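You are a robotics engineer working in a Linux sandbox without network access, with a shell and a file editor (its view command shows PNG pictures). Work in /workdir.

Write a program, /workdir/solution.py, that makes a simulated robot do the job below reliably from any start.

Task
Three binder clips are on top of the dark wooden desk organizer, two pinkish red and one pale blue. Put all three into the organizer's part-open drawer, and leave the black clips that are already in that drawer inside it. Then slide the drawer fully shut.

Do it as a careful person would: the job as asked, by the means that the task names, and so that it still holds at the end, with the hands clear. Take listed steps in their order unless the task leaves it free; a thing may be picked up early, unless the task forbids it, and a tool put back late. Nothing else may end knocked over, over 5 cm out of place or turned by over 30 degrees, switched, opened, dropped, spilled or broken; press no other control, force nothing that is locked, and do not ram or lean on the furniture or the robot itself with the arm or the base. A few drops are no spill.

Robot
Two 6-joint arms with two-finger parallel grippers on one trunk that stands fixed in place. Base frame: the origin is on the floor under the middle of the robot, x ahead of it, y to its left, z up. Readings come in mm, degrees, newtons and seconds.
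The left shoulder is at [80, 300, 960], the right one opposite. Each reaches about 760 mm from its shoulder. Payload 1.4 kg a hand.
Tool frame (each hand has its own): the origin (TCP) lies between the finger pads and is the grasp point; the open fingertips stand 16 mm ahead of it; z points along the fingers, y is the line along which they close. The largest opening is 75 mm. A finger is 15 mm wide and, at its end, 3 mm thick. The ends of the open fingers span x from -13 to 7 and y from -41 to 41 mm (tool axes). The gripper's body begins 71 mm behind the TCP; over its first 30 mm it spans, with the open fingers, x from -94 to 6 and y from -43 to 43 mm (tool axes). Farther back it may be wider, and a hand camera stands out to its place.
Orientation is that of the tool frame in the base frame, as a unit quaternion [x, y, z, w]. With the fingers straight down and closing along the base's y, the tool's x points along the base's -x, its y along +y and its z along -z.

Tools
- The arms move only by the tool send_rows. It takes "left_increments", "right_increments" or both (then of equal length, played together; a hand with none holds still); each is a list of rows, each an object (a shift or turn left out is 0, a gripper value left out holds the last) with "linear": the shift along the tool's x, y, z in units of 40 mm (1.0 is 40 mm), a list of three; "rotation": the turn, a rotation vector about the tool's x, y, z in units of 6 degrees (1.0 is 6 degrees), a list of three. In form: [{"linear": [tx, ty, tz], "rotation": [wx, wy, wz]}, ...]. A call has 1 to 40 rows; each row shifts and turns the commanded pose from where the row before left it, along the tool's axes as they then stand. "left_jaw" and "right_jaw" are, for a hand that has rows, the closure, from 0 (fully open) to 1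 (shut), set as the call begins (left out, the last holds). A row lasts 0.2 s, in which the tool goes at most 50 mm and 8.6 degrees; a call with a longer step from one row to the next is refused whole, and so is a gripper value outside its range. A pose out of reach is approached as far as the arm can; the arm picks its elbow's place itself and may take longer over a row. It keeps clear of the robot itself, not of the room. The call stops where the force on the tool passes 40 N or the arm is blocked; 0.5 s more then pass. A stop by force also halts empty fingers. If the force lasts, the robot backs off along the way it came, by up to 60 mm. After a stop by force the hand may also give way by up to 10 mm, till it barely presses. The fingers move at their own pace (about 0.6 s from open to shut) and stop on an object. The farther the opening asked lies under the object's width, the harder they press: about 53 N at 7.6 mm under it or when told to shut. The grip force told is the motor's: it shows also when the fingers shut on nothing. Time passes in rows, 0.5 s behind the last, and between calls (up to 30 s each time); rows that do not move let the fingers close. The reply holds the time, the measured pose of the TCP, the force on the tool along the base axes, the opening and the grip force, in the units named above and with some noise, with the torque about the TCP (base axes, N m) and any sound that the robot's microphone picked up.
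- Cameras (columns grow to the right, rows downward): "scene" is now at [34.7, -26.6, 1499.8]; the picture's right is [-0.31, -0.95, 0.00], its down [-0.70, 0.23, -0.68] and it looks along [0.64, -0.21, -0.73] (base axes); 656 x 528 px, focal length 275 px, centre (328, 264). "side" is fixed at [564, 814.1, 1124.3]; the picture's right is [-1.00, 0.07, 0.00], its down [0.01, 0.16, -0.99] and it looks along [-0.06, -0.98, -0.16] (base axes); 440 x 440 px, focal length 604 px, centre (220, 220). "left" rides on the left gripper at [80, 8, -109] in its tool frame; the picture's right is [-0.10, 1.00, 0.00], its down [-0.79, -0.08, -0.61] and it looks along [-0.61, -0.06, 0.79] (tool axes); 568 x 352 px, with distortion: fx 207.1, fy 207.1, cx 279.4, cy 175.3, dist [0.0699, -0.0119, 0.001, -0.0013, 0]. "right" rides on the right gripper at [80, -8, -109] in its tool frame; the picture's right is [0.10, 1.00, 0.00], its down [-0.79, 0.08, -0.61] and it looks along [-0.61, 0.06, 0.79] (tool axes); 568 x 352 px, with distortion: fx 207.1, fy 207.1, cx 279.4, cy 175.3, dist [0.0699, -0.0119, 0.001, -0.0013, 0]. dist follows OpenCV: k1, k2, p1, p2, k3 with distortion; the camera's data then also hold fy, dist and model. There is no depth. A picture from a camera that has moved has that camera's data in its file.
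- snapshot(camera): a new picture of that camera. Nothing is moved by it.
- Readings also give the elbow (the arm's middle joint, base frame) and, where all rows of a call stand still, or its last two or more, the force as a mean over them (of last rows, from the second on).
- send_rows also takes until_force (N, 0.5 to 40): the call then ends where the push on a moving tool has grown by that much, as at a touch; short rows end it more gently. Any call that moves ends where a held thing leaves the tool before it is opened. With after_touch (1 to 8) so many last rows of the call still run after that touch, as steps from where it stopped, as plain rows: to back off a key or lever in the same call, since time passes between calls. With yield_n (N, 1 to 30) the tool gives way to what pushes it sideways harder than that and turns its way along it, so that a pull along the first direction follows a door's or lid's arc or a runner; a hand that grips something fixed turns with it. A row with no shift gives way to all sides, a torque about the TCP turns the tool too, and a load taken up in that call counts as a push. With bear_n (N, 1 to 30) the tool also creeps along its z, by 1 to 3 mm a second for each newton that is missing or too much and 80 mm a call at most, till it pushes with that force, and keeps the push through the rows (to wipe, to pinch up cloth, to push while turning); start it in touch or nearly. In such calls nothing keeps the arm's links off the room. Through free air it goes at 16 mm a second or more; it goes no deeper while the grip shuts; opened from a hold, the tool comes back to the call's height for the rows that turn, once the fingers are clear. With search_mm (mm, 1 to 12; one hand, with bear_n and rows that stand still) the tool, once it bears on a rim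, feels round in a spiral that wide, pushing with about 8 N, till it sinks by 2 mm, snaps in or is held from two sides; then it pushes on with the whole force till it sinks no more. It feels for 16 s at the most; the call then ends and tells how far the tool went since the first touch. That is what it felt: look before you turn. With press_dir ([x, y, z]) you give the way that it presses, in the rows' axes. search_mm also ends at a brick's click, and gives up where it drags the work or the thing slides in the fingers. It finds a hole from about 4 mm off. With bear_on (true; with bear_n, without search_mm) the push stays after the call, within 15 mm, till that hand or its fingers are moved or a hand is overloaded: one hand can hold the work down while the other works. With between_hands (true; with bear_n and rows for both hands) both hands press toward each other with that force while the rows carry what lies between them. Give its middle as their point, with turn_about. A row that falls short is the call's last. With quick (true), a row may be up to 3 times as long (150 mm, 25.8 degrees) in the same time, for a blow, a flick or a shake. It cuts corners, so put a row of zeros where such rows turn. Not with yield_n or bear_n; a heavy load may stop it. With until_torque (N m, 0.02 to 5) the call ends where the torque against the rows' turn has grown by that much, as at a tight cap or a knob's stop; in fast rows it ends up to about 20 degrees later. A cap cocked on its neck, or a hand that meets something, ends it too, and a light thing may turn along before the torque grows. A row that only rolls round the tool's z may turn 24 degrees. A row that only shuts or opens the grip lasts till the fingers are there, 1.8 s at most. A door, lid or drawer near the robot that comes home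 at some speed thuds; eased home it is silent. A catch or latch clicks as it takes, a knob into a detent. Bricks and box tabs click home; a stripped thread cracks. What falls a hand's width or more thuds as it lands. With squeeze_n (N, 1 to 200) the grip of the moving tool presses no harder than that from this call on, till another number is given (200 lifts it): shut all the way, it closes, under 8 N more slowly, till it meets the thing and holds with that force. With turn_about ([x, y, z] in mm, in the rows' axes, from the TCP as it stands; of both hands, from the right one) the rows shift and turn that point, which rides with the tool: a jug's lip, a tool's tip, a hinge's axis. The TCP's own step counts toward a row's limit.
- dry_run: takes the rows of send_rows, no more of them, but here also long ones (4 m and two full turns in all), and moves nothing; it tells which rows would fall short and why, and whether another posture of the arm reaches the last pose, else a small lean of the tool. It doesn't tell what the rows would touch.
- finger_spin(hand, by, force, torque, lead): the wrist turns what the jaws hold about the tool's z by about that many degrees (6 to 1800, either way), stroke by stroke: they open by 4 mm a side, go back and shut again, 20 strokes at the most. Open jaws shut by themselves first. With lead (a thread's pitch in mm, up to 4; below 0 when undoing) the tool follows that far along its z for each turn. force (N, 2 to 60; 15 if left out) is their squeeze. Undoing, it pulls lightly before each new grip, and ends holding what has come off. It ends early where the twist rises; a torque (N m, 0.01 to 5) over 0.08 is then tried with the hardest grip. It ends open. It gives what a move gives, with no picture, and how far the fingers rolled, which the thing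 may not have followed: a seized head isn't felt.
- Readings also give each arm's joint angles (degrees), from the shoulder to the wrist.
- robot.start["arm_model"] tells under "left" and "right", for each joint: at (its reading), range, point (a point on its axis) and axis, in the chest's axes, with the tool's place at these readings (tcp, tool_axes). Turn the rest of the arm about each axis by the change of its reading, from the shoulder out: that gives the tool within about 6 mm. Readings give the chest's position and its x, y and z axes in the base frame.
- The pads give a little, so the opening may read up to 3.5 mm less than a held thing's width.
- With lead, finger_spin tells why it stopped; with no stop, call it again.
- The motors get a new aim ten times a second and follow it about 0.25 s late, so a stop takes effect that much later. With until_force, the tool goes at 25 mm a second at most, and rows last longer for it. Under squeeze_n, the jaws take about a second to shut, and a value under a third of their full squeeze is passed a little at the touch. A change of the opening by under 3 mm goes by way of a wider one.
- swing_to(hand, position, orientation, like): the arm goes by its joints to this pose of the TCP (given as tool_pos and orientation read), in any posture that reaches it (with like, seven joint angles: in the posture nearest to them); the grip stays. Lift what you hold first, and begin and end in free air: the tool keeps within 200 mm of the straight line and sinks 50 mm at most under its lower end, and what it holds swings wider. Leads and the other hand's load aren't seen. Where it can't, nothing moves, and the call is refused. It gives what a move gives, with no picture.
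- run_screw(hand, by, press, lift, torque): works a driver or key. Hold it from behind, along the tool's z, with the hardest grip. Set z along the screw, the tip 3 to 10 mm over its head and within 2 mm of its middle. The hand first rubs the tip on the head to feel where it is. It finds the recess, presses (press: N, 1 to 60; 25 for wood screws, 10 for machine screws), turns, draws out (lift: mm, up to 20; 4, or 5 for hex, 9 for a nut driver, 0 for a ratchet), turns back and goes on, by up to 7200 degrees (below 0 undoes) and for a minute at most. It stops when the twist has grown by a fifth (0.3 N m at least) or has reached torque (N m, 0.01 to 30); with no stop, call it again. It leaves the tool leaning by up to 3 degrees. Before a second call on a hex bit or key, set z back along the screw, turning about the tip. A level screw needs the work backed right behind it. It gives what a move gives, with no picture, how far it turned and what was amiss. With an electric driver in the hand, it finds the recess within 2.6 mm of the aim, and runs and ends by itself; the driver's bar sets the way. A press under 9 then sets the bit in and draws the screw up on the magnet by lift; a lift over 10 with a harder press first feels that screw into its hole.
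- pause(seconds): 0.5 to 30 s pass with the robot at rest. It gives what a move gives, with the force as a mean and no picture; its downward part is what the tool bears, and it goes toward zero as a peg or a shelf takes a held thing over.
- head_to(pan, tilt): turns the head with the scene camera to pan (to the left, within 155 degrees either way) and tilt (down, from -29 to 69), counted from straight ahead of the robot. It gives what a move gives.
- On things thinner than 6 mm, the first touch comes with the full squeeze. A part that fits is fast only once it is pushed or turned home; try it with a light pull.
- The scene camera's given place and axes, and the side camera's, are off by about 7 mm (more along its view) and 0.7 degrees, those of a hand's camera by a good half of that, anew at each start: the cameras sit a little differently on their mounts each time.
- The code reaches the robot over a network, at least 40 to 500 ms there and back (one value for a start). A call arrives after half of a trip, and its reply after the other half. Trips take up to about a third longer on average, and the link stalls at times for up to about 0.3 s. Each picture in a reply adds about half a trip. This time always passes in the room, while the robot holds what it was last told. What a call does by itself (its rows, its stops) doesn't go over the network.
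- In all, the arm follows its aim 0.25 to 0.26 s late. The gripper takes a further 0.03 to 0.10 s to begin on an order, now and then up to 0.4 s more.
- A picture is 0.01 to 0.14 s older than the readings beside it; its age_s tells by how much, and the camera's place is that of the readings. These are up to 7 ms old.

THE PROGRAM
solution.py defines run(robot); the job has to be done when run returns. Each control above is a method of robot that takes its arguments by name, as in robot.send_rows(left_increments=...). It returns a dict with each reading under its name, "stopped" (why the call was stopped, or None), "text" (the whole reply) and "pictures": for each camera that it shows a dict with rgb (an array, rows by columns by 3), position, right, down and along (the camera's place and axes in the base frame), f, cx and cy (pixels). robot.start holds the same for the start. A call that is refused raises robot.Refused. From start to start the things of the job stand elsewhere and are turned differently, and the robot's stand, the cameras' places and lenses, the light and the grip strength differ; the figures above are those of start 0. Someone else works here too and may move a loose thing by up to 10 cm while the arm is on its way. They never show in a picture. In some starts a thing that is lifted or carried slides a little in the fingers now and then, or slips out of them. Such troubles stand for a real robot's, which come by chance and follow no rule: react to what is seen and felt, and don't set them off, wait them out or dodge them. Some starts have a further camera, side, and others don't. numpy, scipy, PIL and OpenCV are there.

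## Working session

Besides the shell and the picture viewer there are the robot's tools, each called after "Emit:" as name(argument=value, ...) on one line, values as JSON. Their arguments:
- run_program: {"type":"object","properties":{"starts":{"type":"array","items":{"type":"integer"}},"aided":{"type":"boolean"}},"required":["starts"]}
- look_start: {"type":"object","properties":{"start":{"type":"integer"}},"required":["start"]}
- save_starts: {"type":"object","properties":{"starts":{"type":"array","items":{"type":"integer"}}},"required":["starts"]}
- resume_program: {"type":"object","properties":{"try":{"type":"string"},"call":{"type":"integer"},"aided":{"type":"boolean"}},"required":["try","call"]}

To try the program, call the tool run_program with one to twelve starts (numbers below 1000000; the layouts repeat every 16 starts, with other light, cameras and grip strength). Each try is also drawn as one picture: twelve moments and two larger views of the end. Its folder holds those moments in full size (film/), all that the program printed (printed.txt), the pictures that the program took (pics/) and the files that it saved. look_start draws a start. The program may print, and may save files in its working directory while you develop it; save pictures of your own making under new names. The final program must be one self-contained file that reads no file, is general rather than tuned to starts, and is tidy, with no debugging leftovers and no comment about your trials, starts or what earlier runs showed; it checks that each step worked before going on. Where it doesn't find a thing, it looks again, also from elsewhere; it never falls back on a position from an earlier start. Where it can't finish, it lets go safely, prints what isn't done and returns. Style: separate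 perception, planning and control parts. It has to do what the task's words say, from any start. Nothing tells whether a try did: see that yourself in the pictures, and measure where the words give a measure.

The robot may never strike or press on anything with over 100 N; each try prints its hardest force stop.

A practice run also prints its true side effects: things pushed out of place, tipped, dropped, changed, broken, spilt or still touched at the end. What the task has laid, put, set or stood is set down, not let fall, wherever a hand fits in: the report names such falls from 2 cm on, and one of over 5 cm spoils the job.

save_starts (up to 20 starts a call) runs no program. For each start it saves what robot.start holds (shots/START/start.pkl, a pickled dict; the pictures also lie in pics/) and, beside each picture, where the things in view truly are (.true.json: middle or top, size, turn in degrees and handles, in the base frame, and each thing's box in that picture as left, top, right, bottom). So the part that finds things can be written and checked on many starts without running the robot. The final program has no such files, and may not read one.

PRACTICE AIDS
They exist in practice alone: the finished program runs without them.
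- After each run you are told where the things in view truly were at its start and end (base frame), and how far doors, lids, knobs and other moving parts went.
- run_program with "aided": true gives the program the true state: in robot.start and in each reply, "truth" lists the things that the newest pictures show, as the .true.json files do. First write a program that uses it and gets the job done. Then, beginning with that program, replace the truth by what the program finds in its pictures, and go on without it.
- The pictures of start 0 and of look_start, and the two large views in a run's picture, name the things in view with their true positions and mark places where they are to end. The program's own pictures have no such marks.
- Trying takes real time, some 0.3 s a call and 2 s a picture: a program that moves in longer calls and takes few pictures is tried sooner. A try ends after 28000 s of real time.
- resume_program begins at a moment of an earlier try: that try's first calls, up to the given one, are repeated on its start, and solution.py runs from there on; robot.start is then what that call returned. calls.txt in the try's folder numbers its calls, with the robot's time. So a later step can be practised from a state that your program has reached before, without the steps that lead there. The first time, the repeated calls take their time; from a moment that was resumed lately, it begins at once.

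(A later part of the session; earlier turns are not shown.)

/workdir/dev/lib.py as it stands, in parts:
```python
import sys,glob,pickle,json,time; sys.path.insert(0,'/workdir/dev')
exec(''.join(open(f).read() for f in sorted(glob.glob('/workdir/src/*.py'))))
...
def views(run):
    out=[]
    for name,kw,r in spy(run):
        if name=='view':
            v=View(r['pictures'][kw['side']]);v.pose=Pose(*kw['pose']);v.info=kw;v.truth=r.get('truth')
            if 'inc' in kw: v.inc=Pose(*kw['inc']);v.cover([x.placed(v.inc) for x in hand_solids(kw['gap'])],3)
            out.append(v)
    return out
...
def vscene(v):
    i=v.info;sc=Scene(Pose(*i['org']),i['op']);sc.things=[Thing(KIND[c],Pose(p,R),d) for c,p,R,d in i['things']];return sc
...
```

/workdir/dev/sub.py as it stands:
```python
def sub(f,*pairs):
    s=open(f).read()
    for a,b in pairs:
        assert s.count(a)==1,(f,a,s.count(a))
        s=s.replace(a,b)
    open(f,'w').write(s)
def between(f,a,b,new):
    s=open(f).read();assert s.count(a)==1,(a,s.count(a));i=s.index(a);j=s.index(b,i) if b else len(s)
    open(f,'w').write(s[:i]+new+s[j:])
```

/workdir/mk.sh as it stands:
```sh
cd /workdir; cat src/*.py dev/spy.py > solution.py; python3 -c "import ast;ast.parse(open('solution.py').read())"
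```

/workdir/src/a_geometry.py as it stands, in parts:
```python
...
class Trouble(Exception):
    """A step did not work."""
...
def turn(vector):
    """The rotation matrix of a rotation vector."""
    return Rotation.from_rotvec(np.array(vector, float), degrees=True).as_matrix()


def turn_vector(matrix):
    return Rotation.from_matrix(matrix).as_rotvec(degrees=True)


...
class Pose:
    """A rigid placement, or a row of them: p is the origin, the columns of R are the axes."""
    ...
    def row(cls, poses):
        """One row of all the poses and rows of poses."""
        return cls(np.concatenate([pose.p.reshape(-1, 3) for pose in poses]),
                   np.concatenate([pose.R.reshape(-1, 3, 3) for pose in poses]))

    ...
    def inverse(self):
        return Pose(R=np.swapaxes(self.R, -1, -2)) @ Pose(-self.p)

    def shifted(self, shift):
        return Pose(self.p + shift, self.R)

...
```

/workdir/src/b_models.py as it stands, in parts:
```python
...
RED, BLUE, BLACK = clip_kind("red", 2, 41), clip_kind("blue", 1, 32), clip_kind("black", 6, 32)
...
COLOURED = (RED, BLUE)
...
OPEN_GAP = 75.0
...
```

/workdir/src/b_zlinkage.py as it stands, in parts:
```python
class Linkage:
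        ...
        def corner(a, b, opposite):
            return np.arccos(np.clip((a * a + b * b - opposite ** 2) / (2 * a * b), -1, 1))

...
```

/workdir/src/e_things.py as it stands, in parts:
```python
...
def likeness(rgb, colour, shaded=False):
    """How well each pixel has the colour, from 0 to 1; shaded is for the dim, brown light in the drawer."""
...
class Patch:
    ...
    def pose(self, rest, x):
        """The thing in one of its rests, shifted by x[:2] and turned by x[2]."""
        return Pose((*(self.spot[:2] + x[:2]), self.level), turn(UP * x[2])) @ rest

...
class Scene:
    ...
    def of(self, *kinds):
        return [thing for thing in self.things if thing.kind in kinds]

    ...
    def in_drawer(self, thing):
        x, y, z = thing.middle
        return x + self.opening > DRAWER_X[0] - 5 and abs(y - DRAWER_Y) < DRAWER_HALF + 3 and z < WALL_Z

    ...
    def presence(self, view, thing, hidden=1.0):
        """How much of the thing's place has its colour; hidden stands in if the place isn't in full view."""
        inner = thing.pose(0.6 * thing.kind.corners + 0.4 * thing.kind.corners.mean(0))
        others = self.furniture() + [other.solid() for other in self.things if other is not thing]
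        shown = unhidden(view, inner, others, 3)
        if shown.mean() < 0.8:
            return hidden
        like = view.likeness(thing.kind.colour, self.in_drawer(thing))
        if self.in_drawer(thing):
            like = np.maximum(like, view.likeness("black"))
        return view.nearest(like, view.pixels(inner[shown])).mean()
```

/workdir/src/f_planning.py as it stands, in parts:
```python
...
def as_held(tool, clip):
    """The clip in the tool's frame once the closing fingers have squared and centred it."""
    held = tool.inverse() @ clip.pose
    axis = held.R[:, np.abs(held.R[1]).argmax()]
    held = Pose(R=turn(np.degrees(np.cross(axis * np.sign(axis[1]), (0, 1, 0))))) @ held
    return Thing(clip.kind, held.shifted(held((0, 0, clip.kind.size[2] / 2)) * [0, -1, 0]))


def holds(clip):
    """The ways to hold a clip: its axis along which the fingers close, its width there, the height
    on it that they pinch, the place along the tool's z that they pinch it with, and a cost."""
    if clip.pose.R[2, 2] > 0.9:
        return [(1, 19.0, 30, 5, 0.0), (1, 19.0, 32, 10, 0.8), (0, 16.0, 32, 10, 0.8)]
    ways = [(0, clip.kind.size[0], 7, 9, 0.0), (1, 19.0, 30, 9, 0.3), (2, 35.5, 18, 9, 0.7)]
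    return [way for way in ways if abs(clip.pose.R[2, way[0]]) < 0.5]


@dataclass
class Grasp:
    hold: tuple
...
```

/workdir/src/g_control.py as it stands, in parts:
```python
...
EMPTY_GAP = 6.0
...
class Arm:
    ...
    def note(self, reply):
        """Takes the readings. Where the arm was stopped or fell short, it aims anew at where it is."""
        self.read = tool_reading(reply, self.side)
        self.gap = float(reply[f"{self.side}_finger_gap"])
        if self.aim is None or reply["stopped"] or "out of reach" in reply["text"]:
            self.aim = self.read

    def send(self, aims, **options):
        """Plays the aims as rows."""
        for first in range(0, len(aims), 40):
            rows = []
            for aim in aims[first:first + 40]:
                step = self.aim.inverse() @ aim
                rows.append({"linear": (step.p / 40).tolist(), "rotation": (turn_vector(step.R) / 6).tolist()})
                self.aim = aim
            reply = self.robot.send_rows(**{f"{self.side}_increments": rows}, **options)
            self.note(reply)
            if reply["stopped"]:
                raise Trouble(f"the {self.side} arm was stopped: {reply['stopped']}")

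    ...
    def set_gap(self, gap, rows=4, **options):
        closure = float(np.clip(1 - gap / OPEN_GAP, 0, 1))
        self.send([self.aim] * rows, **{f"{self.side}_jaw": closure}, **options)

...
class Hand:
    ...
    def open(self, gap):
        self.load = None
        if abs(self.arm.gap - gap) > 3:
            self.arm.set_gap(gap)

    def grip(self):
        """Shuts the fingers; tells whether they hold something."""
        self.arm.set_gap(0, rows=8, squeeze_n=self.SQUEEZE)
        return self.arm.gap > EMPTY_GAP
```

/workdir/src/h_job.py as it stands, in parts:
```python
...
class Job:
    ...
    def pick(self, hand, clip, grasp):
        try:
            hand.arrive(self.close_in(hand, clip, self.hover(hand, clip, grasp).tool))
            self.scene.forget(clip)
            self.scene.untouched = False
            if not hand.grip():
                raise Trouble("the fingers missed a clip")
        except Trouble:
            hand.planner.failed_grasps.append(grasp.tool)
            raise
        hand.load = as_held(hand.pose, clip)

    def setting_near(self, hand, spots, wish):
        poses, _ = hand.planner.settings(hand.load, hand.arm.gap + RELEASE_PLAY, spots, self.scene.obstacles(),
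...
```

View /workdir/v/a.png

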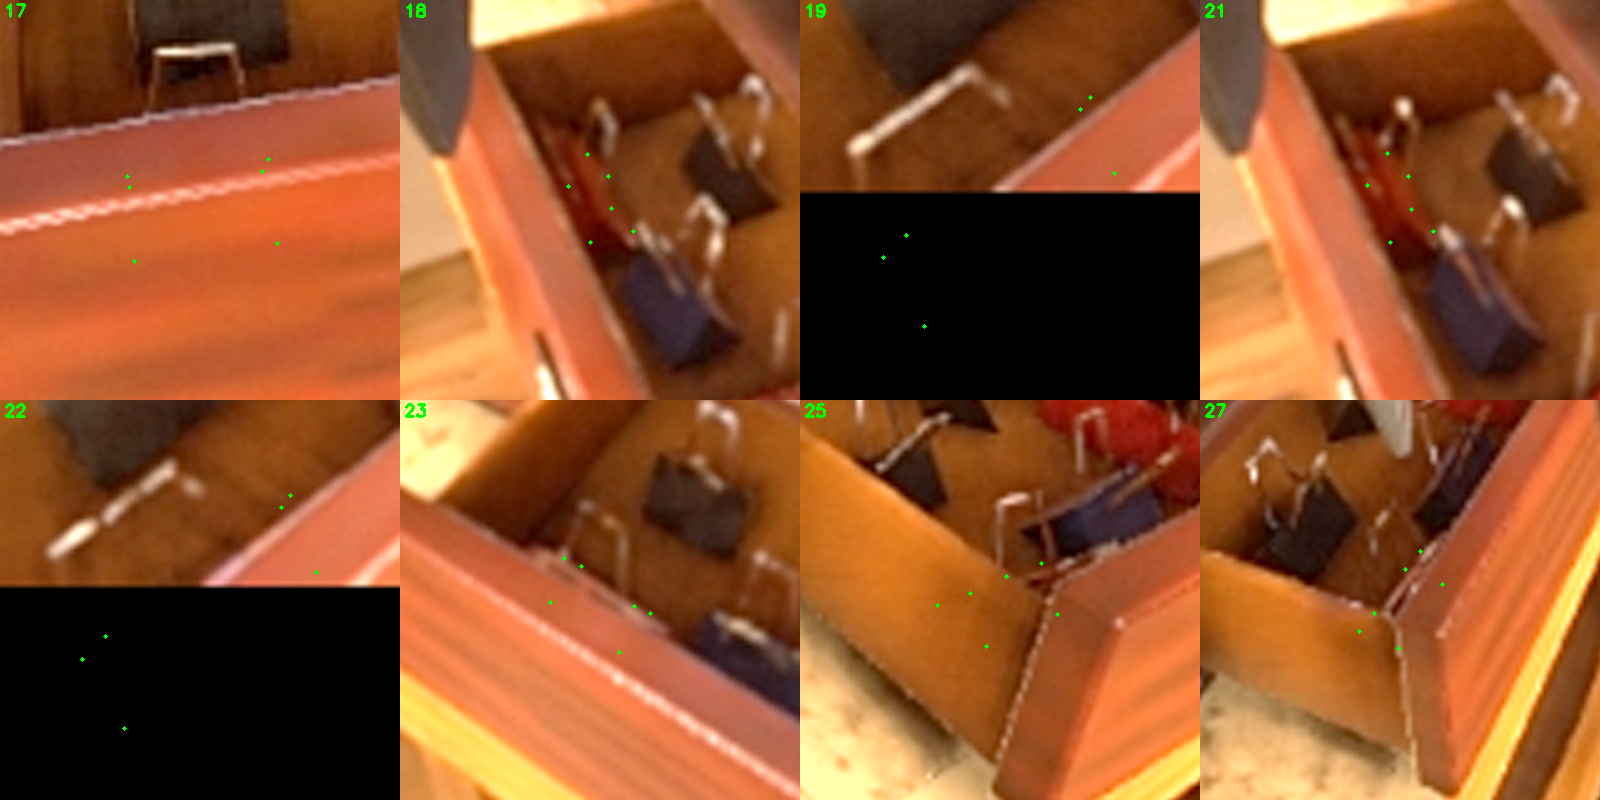

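```bash
cd /workdir && python3 - <<'E'
exec(open('dev/sub.py').read())
sub('src/e_things.py',
("""        if self.in_drawer(thing):
            like = np.maximum(like, view.likeness("black"))
""","""        if thing.kind in COLOURED and self.in_drawer(thing):
            like = cv2.dilate(np.maximum(like, view.likeness("black")), np.ones((5, 5)))
"""))
sub('src/f_planning.py',("(0, 16.0, 32, 10, 0.8)]","(0, 16.0, 34, 10, 0.8)]"),
("""@dataclass
class Grasp:""","""def squarely_held(kind, gap):
    \"\"\"Whether fingers that stopped at the gap have a clip by its handles or by two faces, not by a corner.\"\"\"
    length, width, height = kind.size
    return gap < width + 2 or min(abs(gap - length), abs(gap - height)) < 3.5


@dataclass
class Grasp:"""))
sub('src/g_control.py',
("""        closure = float(np.clip(1 - gap / OPEN_GAP, 0, 1))
        self.send([self.aim] * rows,""","""        \"\"\"Moves the fingers. The arm aims at where it is, since a lead would make it creep on.\"\"\"
        closure = float(np.clip(1 - gap / OPEN_GAP, 0, 1))
        self.send([self.read] * rows,"""),
("""    def grip(self):
        \"\"\"Shuts the fingers; tells whether they hold something.\"\"\"
        self.arm.set_gap(0, rows=8, squeeze_n=self.SQUEEZE)
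        return self.arm.gap > EMPTY_GAP
""","""    def grip(self, clip):
        \"\"\"Shuts the fingers on the clip; opens them again if they have no good hold of it.\"\"\"
        gap = self.arm.gap
        self.arm.set_gap(0, rows=8, squeeze_n=self.SQUEEZE)
        if self.arm.gap < EMPTY_GAP or not squarely_held(clip.kind, self.arm.gap):
            self.open(gap)
            raise Trouble("the fingers got no good hold of a clip")
        self.load = as_held(self.pose, clip)
"""))
sub('src/h_job.py',
("""            if not hand.grip():
                raise Trouble("the fingers missed a clip")
""","""            hand.grip(clip)
"""),("""            raise
        hand.load = as_held(hand.pose, clip)
""","""            raise
"""))
E
grep -n "def set_gap" -A5 src/g_control.py; python3 - <<'E'
import sys; sys.path.insert(0,'/workdir/dev')
from lib import *
V=views('016_start203');t=[x for x in vscene(V[17]).of(RED) if x.pose.p[1]>-70][0]
for k in (18,21,23):
    v=V[k];sc=vscene(v);print(k,sc.presence(v,t),[round(float(sc.presence(v,replace(t,pose=t.pose.shifted((a,b,0))))),2) for a,b in ((10,-190),(10,-160),(5,-205))])
E
```

```text
56:    def set_gap(self, gap, rows=4, **options):
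57-        """Moves the fingers. The arm aims at where it is, since a lead would make it creep on."""
58-        closure = float(np.clip(1 - gap / OPEN_GAP, 0, 1))
59-        self.send([self.read] * rows, **{f"{self.side}_jaw": closure}, **options)
60-
61-    def withdraw(self):
18 0.8 [1.0, 0.0, 1.0]
21 0.7150967 [1.0, 0.0, 1.0]
23 1.0 [1.0, 1.0, 1.0]
```

```bash
cd /workdir && python3 - <<'E'
exec(open('dev/sub.py').read())
sub('src/g_control.py',
("""            rows = []
            for aim in aims[first:first + 40]:
                step = self.aim.inverse() @ aim
                rows.append({"linear": (step.p / 40).tolist(), "rotation": (turn_vector(step.R) / 6).tolist()})
                self.aim = aim
            reply = self.robot.send_rows(**{f"{self.side}_increments": rows}, **options)
            self.note(reply)
""","""            poses = Pose.row([self.aim, *aims[first:first + 40]])
            rows = [{"linear": (step.p / 40).tolist(), "rotation": (turn_vector(step.R) / 6).tolist()}
                    for step in poses[:-1].inverse() @ poses[1:]]
            reply = self.robot.send_rows(**{f"{self.side}_increments": rows}, **options)
            self.aim = poses[-1]
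            self.note(reply)
"""))
E
python3 - <<'E'
import sys; sys.path.insert(0,'/workdir/dev')
from lib import *
rng=np.random.default_rng(0);A=[Pose(rng.normal(size=3)*30,turn(rng.normal(size=3)*20)) for _ in range(5)];P=Pose.row(A)
for a,b,s in zip(A,A[1:],P[:-1].inverse()@P[1:]): print(np.abs((a.inverse()@b).p-s.p).max(),np.abs((a.inverse()@b).R-s.R).max())
print(len(list(P[:-1].inverse()@P[1:])),len(list(P[:1].inverse()@P[1:2])))
E
time python3 dev/plans.py 0 16
```

```text
0.0 0.0
0.0 0.0
0.0 0.0
0.0 0.0
4 1
0 [0 0] lt37 1>-94 f7 c6 u61 z98 m8 | rt43 0>-227 f3 c9 u0 z86 m10 | lt53 1>top f3 c14 u0 z48 m14 | rt40 1>-136 f3 c11 u0 z100 m12
1 [  0 -50] rt55 2>-248 f3 c9 u0 z100 m11 | lt48 2>top f3 c14 u0 z57 m14 | rt40 0>-136 f3 c7 u0 z100 m12 | rt45 2>-94 f3 c8 u0 z100 m9
2 [ 0 50] lt32 0>-94 f3 c6 u32 z85 m9 | lt55 3>-136 f3 c7 u0 z100 m10 | lt55 2>-52 f3 c7 u15 z100 m9
3 [0 0] rt63 3>-227 f3 c10 u0 z100 m11 | rt53 1>-136 f3 c8 u0 z100 m14 | lt58 4>-52 f7 c7 u17 z100 m12
4 [50  0] rt58 2>-248 f3 c9 u35 z100 m13 | lt58 2>-51 f7 c5 u66 z60 m7 | lt58 6>top f3 c14 u0 z47 m13 | rt55 2>-136 f3 c9 u0 z100 m13
5 [  0 -50] lt48 1>top f3 c14 u0 z50 m9 | rt38 0>-241 f3 c7 u0 z86 m10 | rt50 2>-143 f3 c10 u28 z100 m11 | lt58 5>top f3 c14 u0 z54 m14 | rt37 1>-94 f3 c11 u0 z100 m9
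6 [ 0 50] lt40 1>-101 f3 c7 u0 z100 m8 | lt38 1>-143 f3 c6 u13 z100 m14 | lt55 2>top f3 c14 u0 z68 m14 | rt48 1>-220 f3 c9 u0 z102 m14
7 [  0 -50] rt63 3>-248 f3 c8 u36 z100 m5 | rt48 1>-136 f3 c8 u0 z100 m14 | lt60 4>top f3 c14 u0 z54 m14 | rt38 0>-94 f3 c6 u0 z100 m10
8 [  0 -50] rt62 3>-227 f3 c9 u0 z100 m11 | rt48 1>-136 f3 c8 u21 z100 m14 | rt58 3>-87 f3 c7 u0 z100 m11
9 [0 0] rt45 2>-248 f3 c10 u0 z103 m10 | lt55 2>-52 f3 c6 u60 z97 m8 | lt55 4>-101 f7 c6 u2 z100 m12
10 [0 0] lt37 1>-94 f7 c5 u61 z85 m8 | lt52 1>top f3 c14 u0 z49 m14 | rt43 1>-241 f3 c10 u0 z101 m13 | lt55 2>top f3 c14 u0 z54 m14 | rt45 0>-136 f3 c9 u0 z100 m14
11 [ 0 50] lt40 1>-101 f3 c8 u23 z119 m8 | lt50 2>-143 f3 c5 u16 z100 m7 | lt50 2>-52 f3 c7 u67 z60 m9
12 [0 0] lt33 1>-52 f3 c5 u256 z60 m14 | lt40 1>-101 f3 c7 u28 z115 m12 | rt42 3>-241 f3 c10 u0 z103 m11
13 [0 0] rt53 1>-241 f3 c8 u0 z85 m11 | rt65 4>-136 f3 c9 u0 z100 m12 | lt55 2>-94 f7 c6 u0 z110 m10
14 [50 50] rt65 4>-227 f3 c8 u0 z100 m13 | lt37 1>-101 f3 c5 u100 z85 m5 | lt40 1>-52 f3 c6 u90 z70 m6
15 [ 0 50] lt40 1>-101 f3 c8 u31 z119 m8 | lt53 2>-52 f3 c7 u27 z121 m14 | lt55 3>-143 f3 c5 u44 z100 m8
real	6m35.842s
user	12m7.742s
sys	0m30.567s
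```

```bash
cd /workdir && sh mk.sh
```

```text
(no output)
```

Emit:
run_program(starts=[210,211,214,215,217,218,219,220,222,223,228,229], aided=false)

```text
start 210: the program ran to its end; ended at 459 s after 116 calls; force stops 0; side effects: none; picture: runs/017_start210/film.png
truly, at the start (base frame, mm): binder clip middle [698.0, 284.0, 858.0], turned -138.0 degrees; clip drawer top [568.0, -121.0, 766.0], turned -92.0 degrees; binder clip middle [618.0, 220.0, 858.0], turned 175.0 degrees; binder clip middle [681.0, 151.0, 858.0], turned 37.0 degrees; clip drawer middle [539.0, -120.0, 782.0], slid to 80.0 (shut 0.0, open 110.0); binder clip middle [579.0, -211.0, 784.0], turned 30.0 degrees; binder clip middle [560.0, -151.0, 784.0], turned -10.0 degrees; staple remover middle [641.0, -407.0, 800.0], turned -160.0 degrees; binder clip middle [582.0, -91.0, 784.0], turned -50.0 degrees; composition book middle [665.0, -375.0, 770.0], turned -91.0 degrees; glasses case lid middle [607.0, -77.0, 870.0], turned to -0.0 degrees (shut 0.0, open 100.0); spiral notebook middle [660.0, -392.0, 756.0], turned -88.0 degrees; glasses case middle [607.0, -77.0, 850.0], turned -88.0 degrees; binder clip middle [563.0, -31.0, 784.0], turned -90.0 degrees; pen middle [731.0, -358.0, 849.0], turned -107.0 degrees; pencil middle [736.0, -325.0, 853.0], turned -83.0 degrees
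truly, at the end (base frame, mm): binder clip middle [615.0, -81.0, 784.0], turned -97.0 degrees; clip drawer top [648.0, -123.0, 766.0], turned -91.0 degrees; binder clip middle [611.0, -212.0, 784.0], turned -179.0 degrees; binder clip middle [607.0, -33.0, 784.0], turned 93.0 degrees; clip drawer middle [619.0, -122.0, 782.0], slid to 0.0 (shut 0.0, open 110.0); staple remover middle [641.0, -407.0, 800.0], turned -160.0 degrees
truly, parts that move: clip drawer slides from 0 (shut) to 110 (open) mm: 80 at the start, -0 to 80 on the way, 0 at the end; glasses case lid turns from 0 (shut) to 100 (open) degrees: -0 at the start, -0 to -0 on the way, -0 at the end; stamp drawer slides from 0 (shut) to 110 (open) mm: 0 at the start, 0 to 0 on the way, 0 at the end; berry box wall-side flap turns from -88 (shut) to 175 (open) degrees: 22 at the start, 22 to 22 on the way, 22 at the end; berry box rear flap turns from -88 (shut) to 175 (open) degrees: -0 at the start, -0 to -0 on the way, -0 at the end; writing board slides from 0 (shut) to 300 (open) mm: 0 at the start, 0 to 0 on the way, 0 at the end
Trying again: a clip is no longer where it was seen.
Done: the three clips are in the drawer and it is shut.

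start 211: the program ran to its end; ended at 406 s after 110 calls; force stops 0; side effects: none; picture: runs/017_start211/film.png
truly, at the start (base frame, mm): binder clip middle [713.0, 90.0, 858.0], turned -140.0 degrees; clip drawer top [568.0, -171.0, 766.0], turned -92.0 degrees; binder clip middle [633.0, 17.0, 858.0], turned 9.0 degrees; binder clip middle [640.0, 85.0, 858.0], turned -166.0 degrees; clip drawer middle [539.0, -170.0, 782.0], slid to 80.0 (shut 0.0, open 110.0); glasses case lid middle [607.0, -127.0, 870.0], turned to -0.0 degrees (shut 0.0, open 100.0); binder clip middle [563.0, -81.0, 784.0], turned -90.0 degrees; glasses case middle [607.0, -127.0, 850.0], turned -88.0 degrees; binder clip middle [560.0, -201.0, 784.0], turned -10.0 degrees; binder clip middle [582.0, -141.0, 784.0], turned -50.0 degrees; stamp drawer middle [627.0, 128.0, 782.0], slid to 0.0 (shut 0.0, open 110.0); binder clip middle [579.0, -261.0, 784.0], turned 30.0 degrees
truly, at the end (base frame, mm): binder clip middle [605.0, -75.0, 784.0], turned -92.0 degrees; clip drawer top [648.0, -173.0, 766.0], turned -91.0 degrees; binder clip middle [610.0, -248.0, 784.0], turned -3.0 degrees; binder clip middle [620.0, -159.0, 784.0], turned 178.0 degrees; clip drawer middle [619.0, -172.0, 782.0], slid to 0.0 (shut 0.0, open 110.0); staple remover middle [641.0, -457.0, 800.0], turned -160.0 degrees; glasses case lid middle [607.0, -127.0, 870.0], turned to -0.0 degrees (shut 0.0, open 100.0)
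truly, parts that move: clip drawer slides from 0 (shut) to 110 (open) mm: 80 at the start, -0 to 80 on the way, 0 at the end; glasses case lid turns from 0 (shut) to 100 (open) degrees: -0 at the start, -0 to -0 on the way, -0 at the end; stamp drawer slides from 0 (shut) to 110 (open) mm: 0 at the start, 0 to 0 on the way, 0 at the end; writing board slides from 0 (shut) to 300 (open) mm: 0 at the start, 0 to 0 on the way, 0 at the end; berry box wall-side flap turns from -88 (shut) to 175 (open) degrees: 22 at the start, 22 to 22 on the way, 22 at the end; berry box rear flap turns from -88 (shut) to 175 (open) degrees: -0 at the start, -0 to -0 on the way, -0 at the end
Trying again: the fingers got no good hold of a clip.
Trying again: the fingers got no good hold of a clip.
Trying again: the fingers got no good hold of a clip.
Done: the three clips are in the drawer and it is shut.

start 214: the program ran to its end; ended at 372 s after 94 calls; force stops 0; side effects: none; picture: runs/017_start214/film.png
truly, at the start (base frame, mm): binder clip middle [657.0, 305.0, 858.0], turned -172.0 degrees; clip drawer top [568.0, -121.0, 766.0], turned -92.0 degrees; binder clip middle [614.0, 51.0, 858.0], turned 155.0 degrees; binder clip middle [708.0, 123.0, 858.0], turned 175.0 degrees; clip drawer middle [539.0, -120.0, 782.0], slid to 80.0 (shut 0.0, open 110.0); glasses case lid middle [607.0, -77.0, 870.0], turned to -0.0 degrees (shut 0.0, open 100.0); binder clip middle [560.0, -151.0, 784.0], turned -10.0 degrees; glasses case middle [607.0, -77.0, 850.0], turned -88.0 degrees; binder clip middle [563.0, -31.0, 784.0], turned -90.0 degrees; binder clip middle [582.0, -91.0, 784.0], turned -50.0 degrees; binder clip middle [579.0, -211.0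, 784.0], turned 30.0 degrees
truly, at the end (base frame, mm): binder clip middle [634.0, -118.0, 784.0], turned 158.0 degrees; binder clip middle [616.0, -73.0, 784.0], turned 176.0 degrees; binder clip middle [622.0, -194.0, 784.0], turned -179.0 degrees; clip drawer middle [619.0, -122.0, 782.0], slid to 0.0 (shut 0.0, open 110.0); staple remover middle [641.0, -407.0, 800.0], turned -160.0 degrees
truly, parts that move: clip drawer slides from 0 (shut) to 110 (open) mm: 80 at the start, -0 to 81 on the way, 0 at the end; glasses case lid turns from 0 (shut) to 100 (open) degrees: -0 at the start, -0 to -0 on the way, -0 at the end; stamp drawer slides from 0 (shut) to 110 (open) mm: 0 at the start, 0 to 0 on the way, 0 at the end; writing board slides from 0 (shut) to 300 (open) mm: 0 at the start, 0 to 0 on the way, 0 at the end; berry box wall-side flap turns from -88 (shut) to 175 (open) degrees: 22 at the start, 22 to 22 on the way, 22 at the end
Done: the three clips are in the drawer and it is shut.

start 215: the program ran to its end; ended at 406 s after 95 calls; force stops 0; side effects: none; picture: runs/017_start215/film.png
truly, at the start (base frame, mm): binder clip middle [693.0, 62.0, 858.0], turned 107.0 degrees; clip drawer top [568.0, -221.0, 766.0], turned -92.0 degrees; binder clip middle [582.0, 160.0, 858.0], turned 108.0 degrees; binder clip middle [612.0, 19.0, 858.0], turned -155.0 degrees; clip drawer middle [539.0, -220.0, 782.0], slid to 80.0 (shut 0.0, open 110.0); glasses case lid middle [607.0, -177.0, 870.0], turned to -0.0 degrees (shut 0.0, open 100.0); binder clip middle [563.0, -131.0, 784.0], turned -90.0 degrees; glasses case middle [607.0, -177.0, 850.0], turned -88.0 degrees; binder clip middle [560.0, -251.0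, 784.0], turned -10.0 degrees; binder clip middle [582.0, -191.0, 784.0], turned -50.0 degrees
truly, at the end (base frame, mm): binder clip middle [612.0, -166.0, 784.0], turned -2.0 degrees; binder clip middle [607.0, -314.0, 784.0], turned 88.0 degrees; binder clip middle [613.0, -210.0, 784.0], turned 180.0 degrees; clip drawer middle [619.0, -222.0, 782.0], slid to 0.0 (shut 0.0, open 110.0); glasses case lid middle [607.0, -177.0, 870.0], turned to -0.0 degrees (shut 0.0, open 100.0); glasses case middle [607.0, -177.0, 850.0], turned -88.0 degrees; staple remover middle [641.0, -507.0, 800.0], turned -160.0 degrees
truly, parts that move: clip drawer slides from 0 (shut) to 110 (open) mm: 80 at the start, -0 to 80 on the way, 0 at the end; glasses case lid turns from 0 (shut) to 100 (open) degrees: -0 at the start, -0 to -0 on the way, -0 at the end; stamp drawer slides from 0 (shut) to 110 (open) mm: 0 at the start, 0 to 0 on the way, 0 at the end; writing board slides from 0 (shut) to 300 (open) mm: 0 at the start, 0 to 0 on the way, 0 at the end
Done: the three clips are in the drawer and it is shut.

start 217: the program ran to its end; ended at 478 s after 149 calls; force stops 0; side effects: none; picture: runs/017_start217/film.png
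truly, at the start (base frame, mm): binder clip middle [718.0, 168.0, 858.0], turned -109.0 degrees; clip drawer top [568.0, -171.0, 766.0], turned -92.0 degrees; binder clip middle [705.0, 80.0, 858.0], turned -49.0 degrees; binder clip middle [623.0, 13.0, 858.0], turned 121.0 degrees; clip drawer middle [539.0, -170.0, 782.0], slid to 80.0 (shut 0.0, open 110.0); glasses case lid middle [607.0, -127.0, 870.0], turned to -0.0 degrees (shut 0.0, open 100.0); binder clip middle [563.0, -81.0, 784.0], turned -90.0 degrees; glasses case middle [607.0, -127.0, 850.0], turned -88.0 degrees; binder clip middle [560.0, -201.0, 784.0], turned -10.0 degrees; binder clip middle [582.0, -141.0, 784.0], turned -50.0 degrees; binder clip middle [579.0, -261.0, 784.0], turned 30.0 degrees; stamp drawer middle [627.0, 128.0, 782.0], slid to 0.0 (shut 0.0, open 110.0)
truly, at the end (base frame, mm): binder clip middle [728.0, 168.0, 858.0], turned -81.0 degrees; clip drawer top [568.0, -171.0, 766.0], turned -91.0 degrees; binder clip middle [543.0, -123.0, 784.0], turned -8.0 degrees; binder clip middle [532.0, -262.0, 784.0], turned 85.0 degrees; clip drawer middle [539.0, -170.0, 782.0], slid to 80.0 (shut 0.0, open 110.0); binder clip middle [579.0, -261.0, 784.0], turned 30.0 degrees; binder clip middle [560.0, -201.0, 784.0], turned -10.0 degrees; staple remover middle [641.0, -457.0, 800.0], turned -160.0 degrees
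truly, parts that move: clip drawer slides from 0 (shut) to 110 (open) mm: 80 at the start, 80 to 80 on the way, 80 at the end; glasses case lid turns from 0 (shut) to 100 (open) degrees: -0 at the start, -0 to -0 on the way, -0 at the end; stamp drawer slides from 0 (shut) to 110 (open) mm: 0 at the start, 0 to 0 on the way, 0 at the end; berry box wall-side flap turns from -88 (shut) to 175 (open) degrees: 22 at the start, 22 to 22 on the way, 22 at the end; berry box rear flap turns from -88 (shut) to 175 (open) degrees: -0 at the start, -0 to -0 on the way, -0 at the end; writing board slides from 0 (shut) to 300 (open) mm: 0 at the start, 0 to 0 on the way, 0 at the end
Trying again: the fingers got no good hold of a clip.
Trying again: the fingers got no good hold of a clip.
Trying again: the fingers got no good hold of a clip.
Trying again: the fingers got no good hold of a clip.
Trying again: the fingers got no good hold of a clip.
Trying again: the fingers got no good hold of a clip.
Trying again: the fingers got no good hold of a clip.
Trying again: the fingers got no good hold of a clip.
Trying again: the fingers got no good hold of a clip.
Not done, as the fingers got no good hold of a clip: 2 of the 3 clips are in the drawer, and it is not shut.

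start 218: the program ran to its end; ended at 429 s after 109 calls; force stops 0; side effects: none; picture: runs/017_start218/film.png
truly, at the start (base frame, mm): binder clip middle [718.0, 227.0, 858.0], turned -158.0 degrees; clip drawer top [568.0, -171.0, 766.0], turned -92.0 degrees; binder clip middle [648.0, 231.0, 858.0], turned 178.0 degrees; binder clip middle [695.0, 84.0, 858.0], turned -28.0 degrees; clip drawer middle [539.0, -170.0, 782.0], slid to 80.0 (shut 0.0, open 110.0); glasses case lid middle [607.0, -127.0, 870.0], turned to -0.0 degrees (shut 0.0, open 100.0); glasses case middle [607.0, -127.0, 850.0], turned -88.0 degrees; binder clip middle [563.0, -81.0, 784.0], turned -90.0 degrees; binder clip middle [560.0, -201.0, 784.0], turned -10.0 degrees; binder clip middle [582.0, -141.0, 784.0], turned -50.0 degrees; binder clip middle [579.0, -261.0, 784.0], turned 30.0 degrees
truly, at the end (base frame, mm): binder clip middle [600.0, -73.0, 784.0], turned -95.0 degrees; clip drawer top [648.0, -173.0, 766.0], turned -91.0 degrees; binder clip middle [612.0, -260.0, 784.0], turned 94.0 degrees; binder clip middle [615.0, -159.0, 784.0], turned -3.0 degrees; clip drawer middle [619.0, -172.0, 782.0], slid to 0.0 (shut 0.0, open 110.0); staple remover middle [641.0, -457.0, 800.0], turned -160.0 degrees; glasses case lid middle [607.0, -127.0, 870.0], turned to -0.0 degrees (shut 0.0, open 100.0)
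truly, parts that move: clip drawer slides from 0 (shut) to 110 (open) mm: 80 at the start, -0 to 80.1 on the way, 0 at the end; glasses case lid turns from 0 (shut) to 100 (open) degrees: -0 at the start, -0 to -0 on the way, -0 at the end; stamp drawer slides from 0 (shut) to 110 (open) mm: 0 at the start, 0 to 0 on the way, 0 at the end; berry box wall-side flap turns from -88 (shut) to 175 (open) degrees: 22 at the start, 22 to 22 on the way, 22 at the end; writing board slides from 0 (shut) to 300 (open) mm: 0 at the start, 0 to 0 on the way, 0 at the end
Done: the three clips are in the drawer and it is shut.

start 219: the program ran to its end; ended at 327 s after 78 calls; force stops 0; side effects: none; picture: runs/017_start219/film.png
truly, at the start (base frame, mm): binder clip middle [708.0, 230.0, 858.0], turned 92.0 degrees; clip drawer top [568.0, -121.0, 766.0], turned -92.0 degrees; binder clip middle [667.0, 281.0, 858.0], turned -95.0 degrees; binder clip middle [672.0, 124.0, 858.0], turned -47.0 degrees; clip drawer middle [539.0, -120.0, 782.0], slid to 80.0 (shut 0.0, open 110.0); binder clip middle [579.0, -211.0, 784.0], turned 30.0 degrees; binder clip middle [560.0, -151.0, 784.0], turned -10.0 degrees; staple remover middle [641.0, -407.0, 800.0], turned -160.0 degrees; composition book middle [665.0, -375.0, 770.0], turned -91.0 degrees; binder clip middle [582.0, -91.0, 784.0], turned -50.0 degrees; spiral notebook middle [660.0, -392.0, 756.0], turned -88.0 degrees; glasses case lid middle [607.0, -77.0, 870.0], turned to -0.0 degrees (shut 0.0, open 100.0); glasses case middle [607.0, -77.0, 850.0], turned -88.0 degrees; binder clip middle [563.0, -31.0, 784.0], turned -90.0 degrees; pen middle [731.0, -358.0, 849.0], turned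 -107.0 degrees; pencil middle [736.0, -325.0, 853.0], turned -83.0 degrees
truly, at the end (base frame, mm): binder clip middle [604.0, -19.0, 784.0], turned 82.0 degrees; binder clip middle [620.0, -75.0, 784.0], turned -95.0 degrees; binder clip middle [625.0, -114.0, 784.0], turned -6.0 degrees; clip drawer middle [619.0, -122.0, 782.0], slid to 0.0 (shut 0.0, open 110.0); staple remover middle [641.0, -407.0, 800.0], turned -160.0 degrees
truly, parts that move: clip drawer slides from 0 (shut) to 110 (open) mm: 80 at the start, -0 to 80 on the way, 0 at the end; glasses case lid turns from 0 (shut) to 100 (open) degrees: -0 at the start, -0 to -0 on the way, -0 at the end; stamp drawer slides from 0 (shut) to 110 (open) mm: 0 at the start, 0 to 0 on the way, 0 at the end; berry box wall-side flap turns from -88 (shut) to 175 (open) degrees: 22 at the start, 22 to 22 on the way, 22 at the end; writing board slides from 0 (shut) to 300 (open) mm: 0 at the start, 0 to 0 on the way, 0 at the end
Done: the three clips are in the drawer and it is shut.

start 220: the program ran to its end; ended at 322 s after 76 calls; force stops 0; side effects: none; picture: runs/017_start220/film.png
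truly, at the start (base frame, mm): binder clip middle [578.0, 182.0, 858.0], turned -102.0 degrees; clip drawer top [568.0, -171.0, 766.0], turned -92.0 degrees; binder clip middle [615.0, 74.0, 858.0], turned 77.0 degrees; binder clip middle [608.0, 7.0, 858.0], turned -50.0 degrees; clip drawer middle [539.0, -170.0, 782.0], slid to 80.0 (shut 0.0, open 110.0); glasses case lid middle [607.0, -127.0, 870.0], turned to -0.0 degrees (shut 0.0, open 100.0); binder clip middle [560.0, -201.0, 784.0], turned -10.0 degrees; glasses case middle [607.0, -127.0, 850.0], turned -88.0 degrees; binder clip middle [563.0, -81.0, 784.0], turned -90.0 degrees; binder clip middle [582.0, -141.0, 784.0], turned -50.0 degrees; binder clip middle [579.0, -261.0, 784.0], turned 30.0 degrees; stamp drawer middle [627.0, 128.0, 782.0], slid to 0.0 (shut 0.0, open 110.0)
truly, at the end (base frame, mm): binder clip middle [624.0, -122.0, 784.0], turned -109.0 degrees; binder clip middle [611.0, -74.0, 784.0], turned 83.0 degrees; binder clip middle [608.0, -263.0, 784.0], turned -95.0 degrees; clip drawer middle [619.0, -172.0, 782.0], slid to 0.0 (shut 0.0, open 110.0); staple remover middle [641.0, -457.0, 800.0], turned -160.0 degrees; glasses case lid middle [607.0, -127.0, 870.0], turned to -0.0 degrees (shut 0.0, open 100.0)
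truly, parts that move: clip drawer slides from 0 (shut) to 110 (open) mm: 80 at the start, -0 to 80 on the way, 0 at the end; glasses case lid turns from 0 (shut) to 100 (open) degrees: -0 at the start, -0 to -0 on the way, -0 at the end; stamp drawer slides from 0 (shut) to 110 (open) mm: 0 at the start, 0 to 0 on the way, 0 at the end; writing board slides from 0 (shut) to 300 (open) mm: 0 at the start, 0 to 0 on the way, 0 at the end
Done: the three clips are in the drawer and it is shut.

start 222: the program ran to its end; ended at 331 s after 78 calls; force stops 0; side effects: none; picture: runs/017_start222/film.png
truly, at the start (base frame, mm): binder clip middle [659.0, 269.0, 858.0], turned 80.0 degrees; clip drawer top [618.0, -121.0, 766.0], turned -92.0 degrees; binder clip middle [635.0, 180.0, 858.0], turned -107.0 degrees; binder clip middle [651.0, 70.0, 858.0], turned -2.0 degrees; clip drawer middle [589.0, -120.0, 782.0], slid to 80.0 (shut 0.0, open 110.0); binder clip middle [629.0, -211.0, 784.0], turned 30.0 degrees; binder clip middle [610.0, -151.0, 784.0], turned -10.0 degrees; staple remover middle [691.0, -407.0, 800.0], turned -160.0 degrees; binder clip middle [632.0, -91.0, 784.0], turned -50.0 degrees; glasses case lid middle [657.0, -77.0, 870.0], turned to -0.0 degrees (shut 0.0, open 100.0); glasses case middle [657.0, -77.0, 850.0], turned -88.0 degrees; composition book middle [715.0, -375.0, 770.0], turned -91.0 degrees; spiral notebook middle [710.0, -392.0, 756.0], turned -88.0 degrees; binder clip middle [613.0, -31.0, 784.0], turned -90.0 degrees; pen middle [781.0, -358.0, 849.0], turned -107.0 degrees; pencil middle [786.0, -325.0, 853.0], turned -83.0 degrees
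truly, at the end (base frame, mm): binder clip middle [669.0, -25.0, 784.0], turned 87.0 degrees; clip drawer top [698.0, -123.0, 766.0], turned -91.0 degrees; binder clip middle [690.0, -77.0, 786.0], turned -85.0 degrees; binder clip middle [662.0, -191.0, 784.0], turned -1.0 degrees; clip drawer middle [669.0, -122.0, 782.0], slid to 0.0 (shut 0.0, open 110.0)
truly, parts that move: clip drawer slides from 0 (shut) to 110 (open) mm: 80 at the start, -0 to 80 on the way, 0 at the end; glasses case lid turns from 0 (shut) to 100 (open) degrees: -0 at the start, -0 to -0 on the way, -0 at the end; stamp drawer slides from 0 (shut) to 110 (open) mm: 0 at the start, 0 to 0 on the way, 0 at the end; writing board slides from 0 (shut) to 300 (open) mm: 0 at the start, 0 to 0 on the way, 0 at the end; berry box wall-side flap turns from -88 (shut) to 175 (open) degrees: 22 at the start, 22 to 22 on the way, 22 at the end
Done: the three clips are in the drawer and it is shut.

start 223: the program ran to its end; ended at 326 s after 76 calls; force stops 0; side effects: none; picture: runs/017_start223/film.png
truly, at the start (base frame, mm): binder clip middle [716.0, 254.0, 858.0], turned 35.0 degrees; clip drawer top [568.0, -121.0, 766.0], turned -92.0 degrees; binder clip middle [590.0, 62.0, 858.0], turned 99.0 degrees; binder clip middle [687.0, 159.0, 858.0], turned 109.0 degrees; clip drawer middle [539.0, -120.0, 782.0], slid to 80.0 (shut 0.0, open 110.0); binder clip middle [579.0, -211.0, 784.0], turned 30.0 degrees; binder clip middle [560.0, -151.0, 784.0], turned -10.0 degrees; staple remover middle [641.0, -407.0, 800.0], turned -160.0 degrees; stamp drawer middle [627.0, 178.0, 782.0], slid to 0.0 (shut 0.0, open 110.0); binder clip middle [582.0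, -91.0, 784.0], turned -50.0 degrees; composition book middle [665.0, -375.0, 770.0], turned -91.0 degrees; spiral notebook middle [660.0, -392.0, 756.0], turned -88.0 degrees; glasses case lid middle [607.0, -77.0, 870.0], turned to -0.0 degrees (shut 0.0, open 100.0); glasses case middle [607.0, -77.0, 850.0], turned -88.0 degrees; binder clip middle [563.0, -31.0, 784.0], turned -90.0 degrees; pen middle [731.0, -358.0, 849.0], turned -107.0 degrees
truly, at the end (base frame, mm): binder clip middle [598.0, -23.0, 784.0], turned 86.0 degrees; binder clip middle [606.0, -220.0, 784.0], turned 92.0 degrees; binder clip middle [620.0, -71.0, 784.0], turned 80.0 degrees; clip drawer middle [619.0, -122.0, 782.0], slid to 0.0 (shut 0.0, open 110.0); staple remover middle [641.0, -407.0, 800.0], turned -160.0 degrees
truly, parts that move: clip drawer slides from 0 (shut) to 110 (open) mm: 80 at the start, -0 to 80 on the way, 0 at the end; stamp drawer slides from 0 (shut) to 110 (open) mm: 0 at the start, 0 to 0 on the way, 0 at the end; glasses case lid turns from 0 (shut) to 100 (open) degrees: -0 at the start, -0 to -0 on the way, -0 at the end; writing board slides from 0 (shut) to 300 (open) mm: 0 at the start, 0 to 0 on the way, 0 at the end; berry box wall-side flap turns from -88 (shut) to 175 (open) degrees: 22 at the start, 22 to 22 on the way, 22 at the end; berry box rear flap turns from -88 (shut) to 175 (open) degrees: -0 at the start, -0 to -0 on the way, -0 at the end
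Done: the three clips are in the drawer and it is shut.

start 228: the program ran to its end; ended at 586 s after 138 calls; force stops 0; side effects: none; picture: runs/017_start228/film.png
truly, at the start (base frame, mm): binder clip middle [629.0, 80.0, 858.0], turned -54.0 degrees; clip drawer top [618.0, -171.0, 766.0], turned -92.0 degrees; binder clip middle [745.0, 218.0, 858.0], turned -149.0 degrees; binder clip middle [702.0, 64.0, 858.0], turned -104.0 degrees; clip drawer middle [589.0, -170.0, 782.0], slid to 80.0 (shut 0.0, open 110.0); glasses case lid middle [657.0, -127.0, 870.0], turned to -0.0 degrees (shut 0.0, open 100.0)
truly, at the end (base frame, mm): binder clip middle [658.0, -250.0, 784.0], turned 0.0 degrees; clip drawer top [698.0, -173.0, 766.0], turned -91.0 degrees; binder clip middle [669.0, -113.0, 784.0], turned -125.0 degrees; binder clip middle [666.0, -156.0, 784.0], turned 175.0 degrees; clip drawer middle [669.0, -172.0, 782.0], slid to 0.0 (shut 0.0, open 110.0)
truly, parts that move: clip drawer slides from 0 (shut) to 110 (open) mm: 80 at the start, -0 to 85.1 on the way, 0 at the end; glasses case lid turns from 0 (shut) to 100 (open) degrees: -0 at the start, -0 to -0 on the way, -0 at the end; stamp drawer slides from 0 (shut) to 110 (open) mm: 0 at the start, 0 to 0 on the way, 0 at the end; writing board slides from 0 (shut) to 300 (open) mm: 0 at the start, 0 to 0 on the way, 0 at the end; berry box wall-side flap turns from -88 (shut) to 175 (open) degrees: 22 at the start, 22 to 22 on the way, 22 at the end; berry box rear flap turns from -88 (shut) to 175 (open) degrees: -0 at the start, -0 to -0 on the way, -0 at the end
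Trying again: a clip is not where it was seen.
Done: the three clips are in the drawer and it is shut.

start 229: the program ran to its end; ended at 508 s after 131 calls; force stops 0; side effects: none; picture: runs/017_start229/film.png
truly, at the start (base frame, mm): binder clip middle [668.0, 134.0, 858.0], turned -175.0 degrees; clip drawer top [568.0, -221.0, 766.0], turned -92.0 degrees; binder clip middle [583.0, 33.0, 858.0], turned -96.0 degrees; binder clip middle [723.0, 84.0, 858.0], turned 144.0 degrees; clip drawer middle [539.0, -220.0, 782.0], slid to 80.0 (shut 0.0, open 110.0); glasses case lid middle [607.0, -177.0, 870.0], turned to -0.0 degrees (shut 0.0, open 100.0); glasses case middle [607.0, -177.0, 850.0], turned -88.0 degrees; binder clip middle [563.0, -131.0, 784.0], turned -90.0 degrees; binder clip middle [560.0, -251.0, 784.0], turned -10.0 degrees; binder clip middle [582.0, -191.0, 784.0], turned -50.0 degrees; binder clip middle [579.0, -311.0, 784.0], turned 30.0 degrees
truly, at the end (base frame, mm): binder clip middle [612.0, -207.0, 784.0], turned 88.0 degrees; binder clip middle [611.0, -320.0, 784.0], turned -92.0 degrees; binder clip middle [614.0, -158.0, 784.0], turned 90.0 degrees; clip drawer middle [619.0, -222.0, 782.0], slid to 0.0 (shut 0.0, open 110.0); glasses case lid middle [607.0, -177.0, 870.0], turned to -0.0 degrees (shut 0.0, open 100.0); glasses case middle [607.0, -177.0, 850.0], turned -88.0 degrees; staple remover middle [641.0, -507.0, 800.0], turned -160.0 degrees
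truly, parts that move: clip drawer slides from 0 (shut) to 110 (open) mm: 80 at the start, -0 to 80 on the way, 0 at the end; glasses case lid turns from 0 (shut) to 100 (open) degrees: -0 at the start, -0 to -0 on the way, -0 at the end; stamp drawer slides from 0 (shut) to 110 (open) mm: 0 at the start, 0 to 0 on the way, 0 at the end; berry box wall-side flap turns from -88 (shut) to 175 (open) degrees: 22 at the start, 22 to 22 on the way, 22 at the end; writing board slides from 0 (shut) to 300 (open) mm: 0 at the start, 0 to 0 on the way, 0 at the end
Trying again: a clip is not where it was seen.
Trying again: a clip is not where it was seen.
Done: the three clips are in the drawer and it is shut.
```

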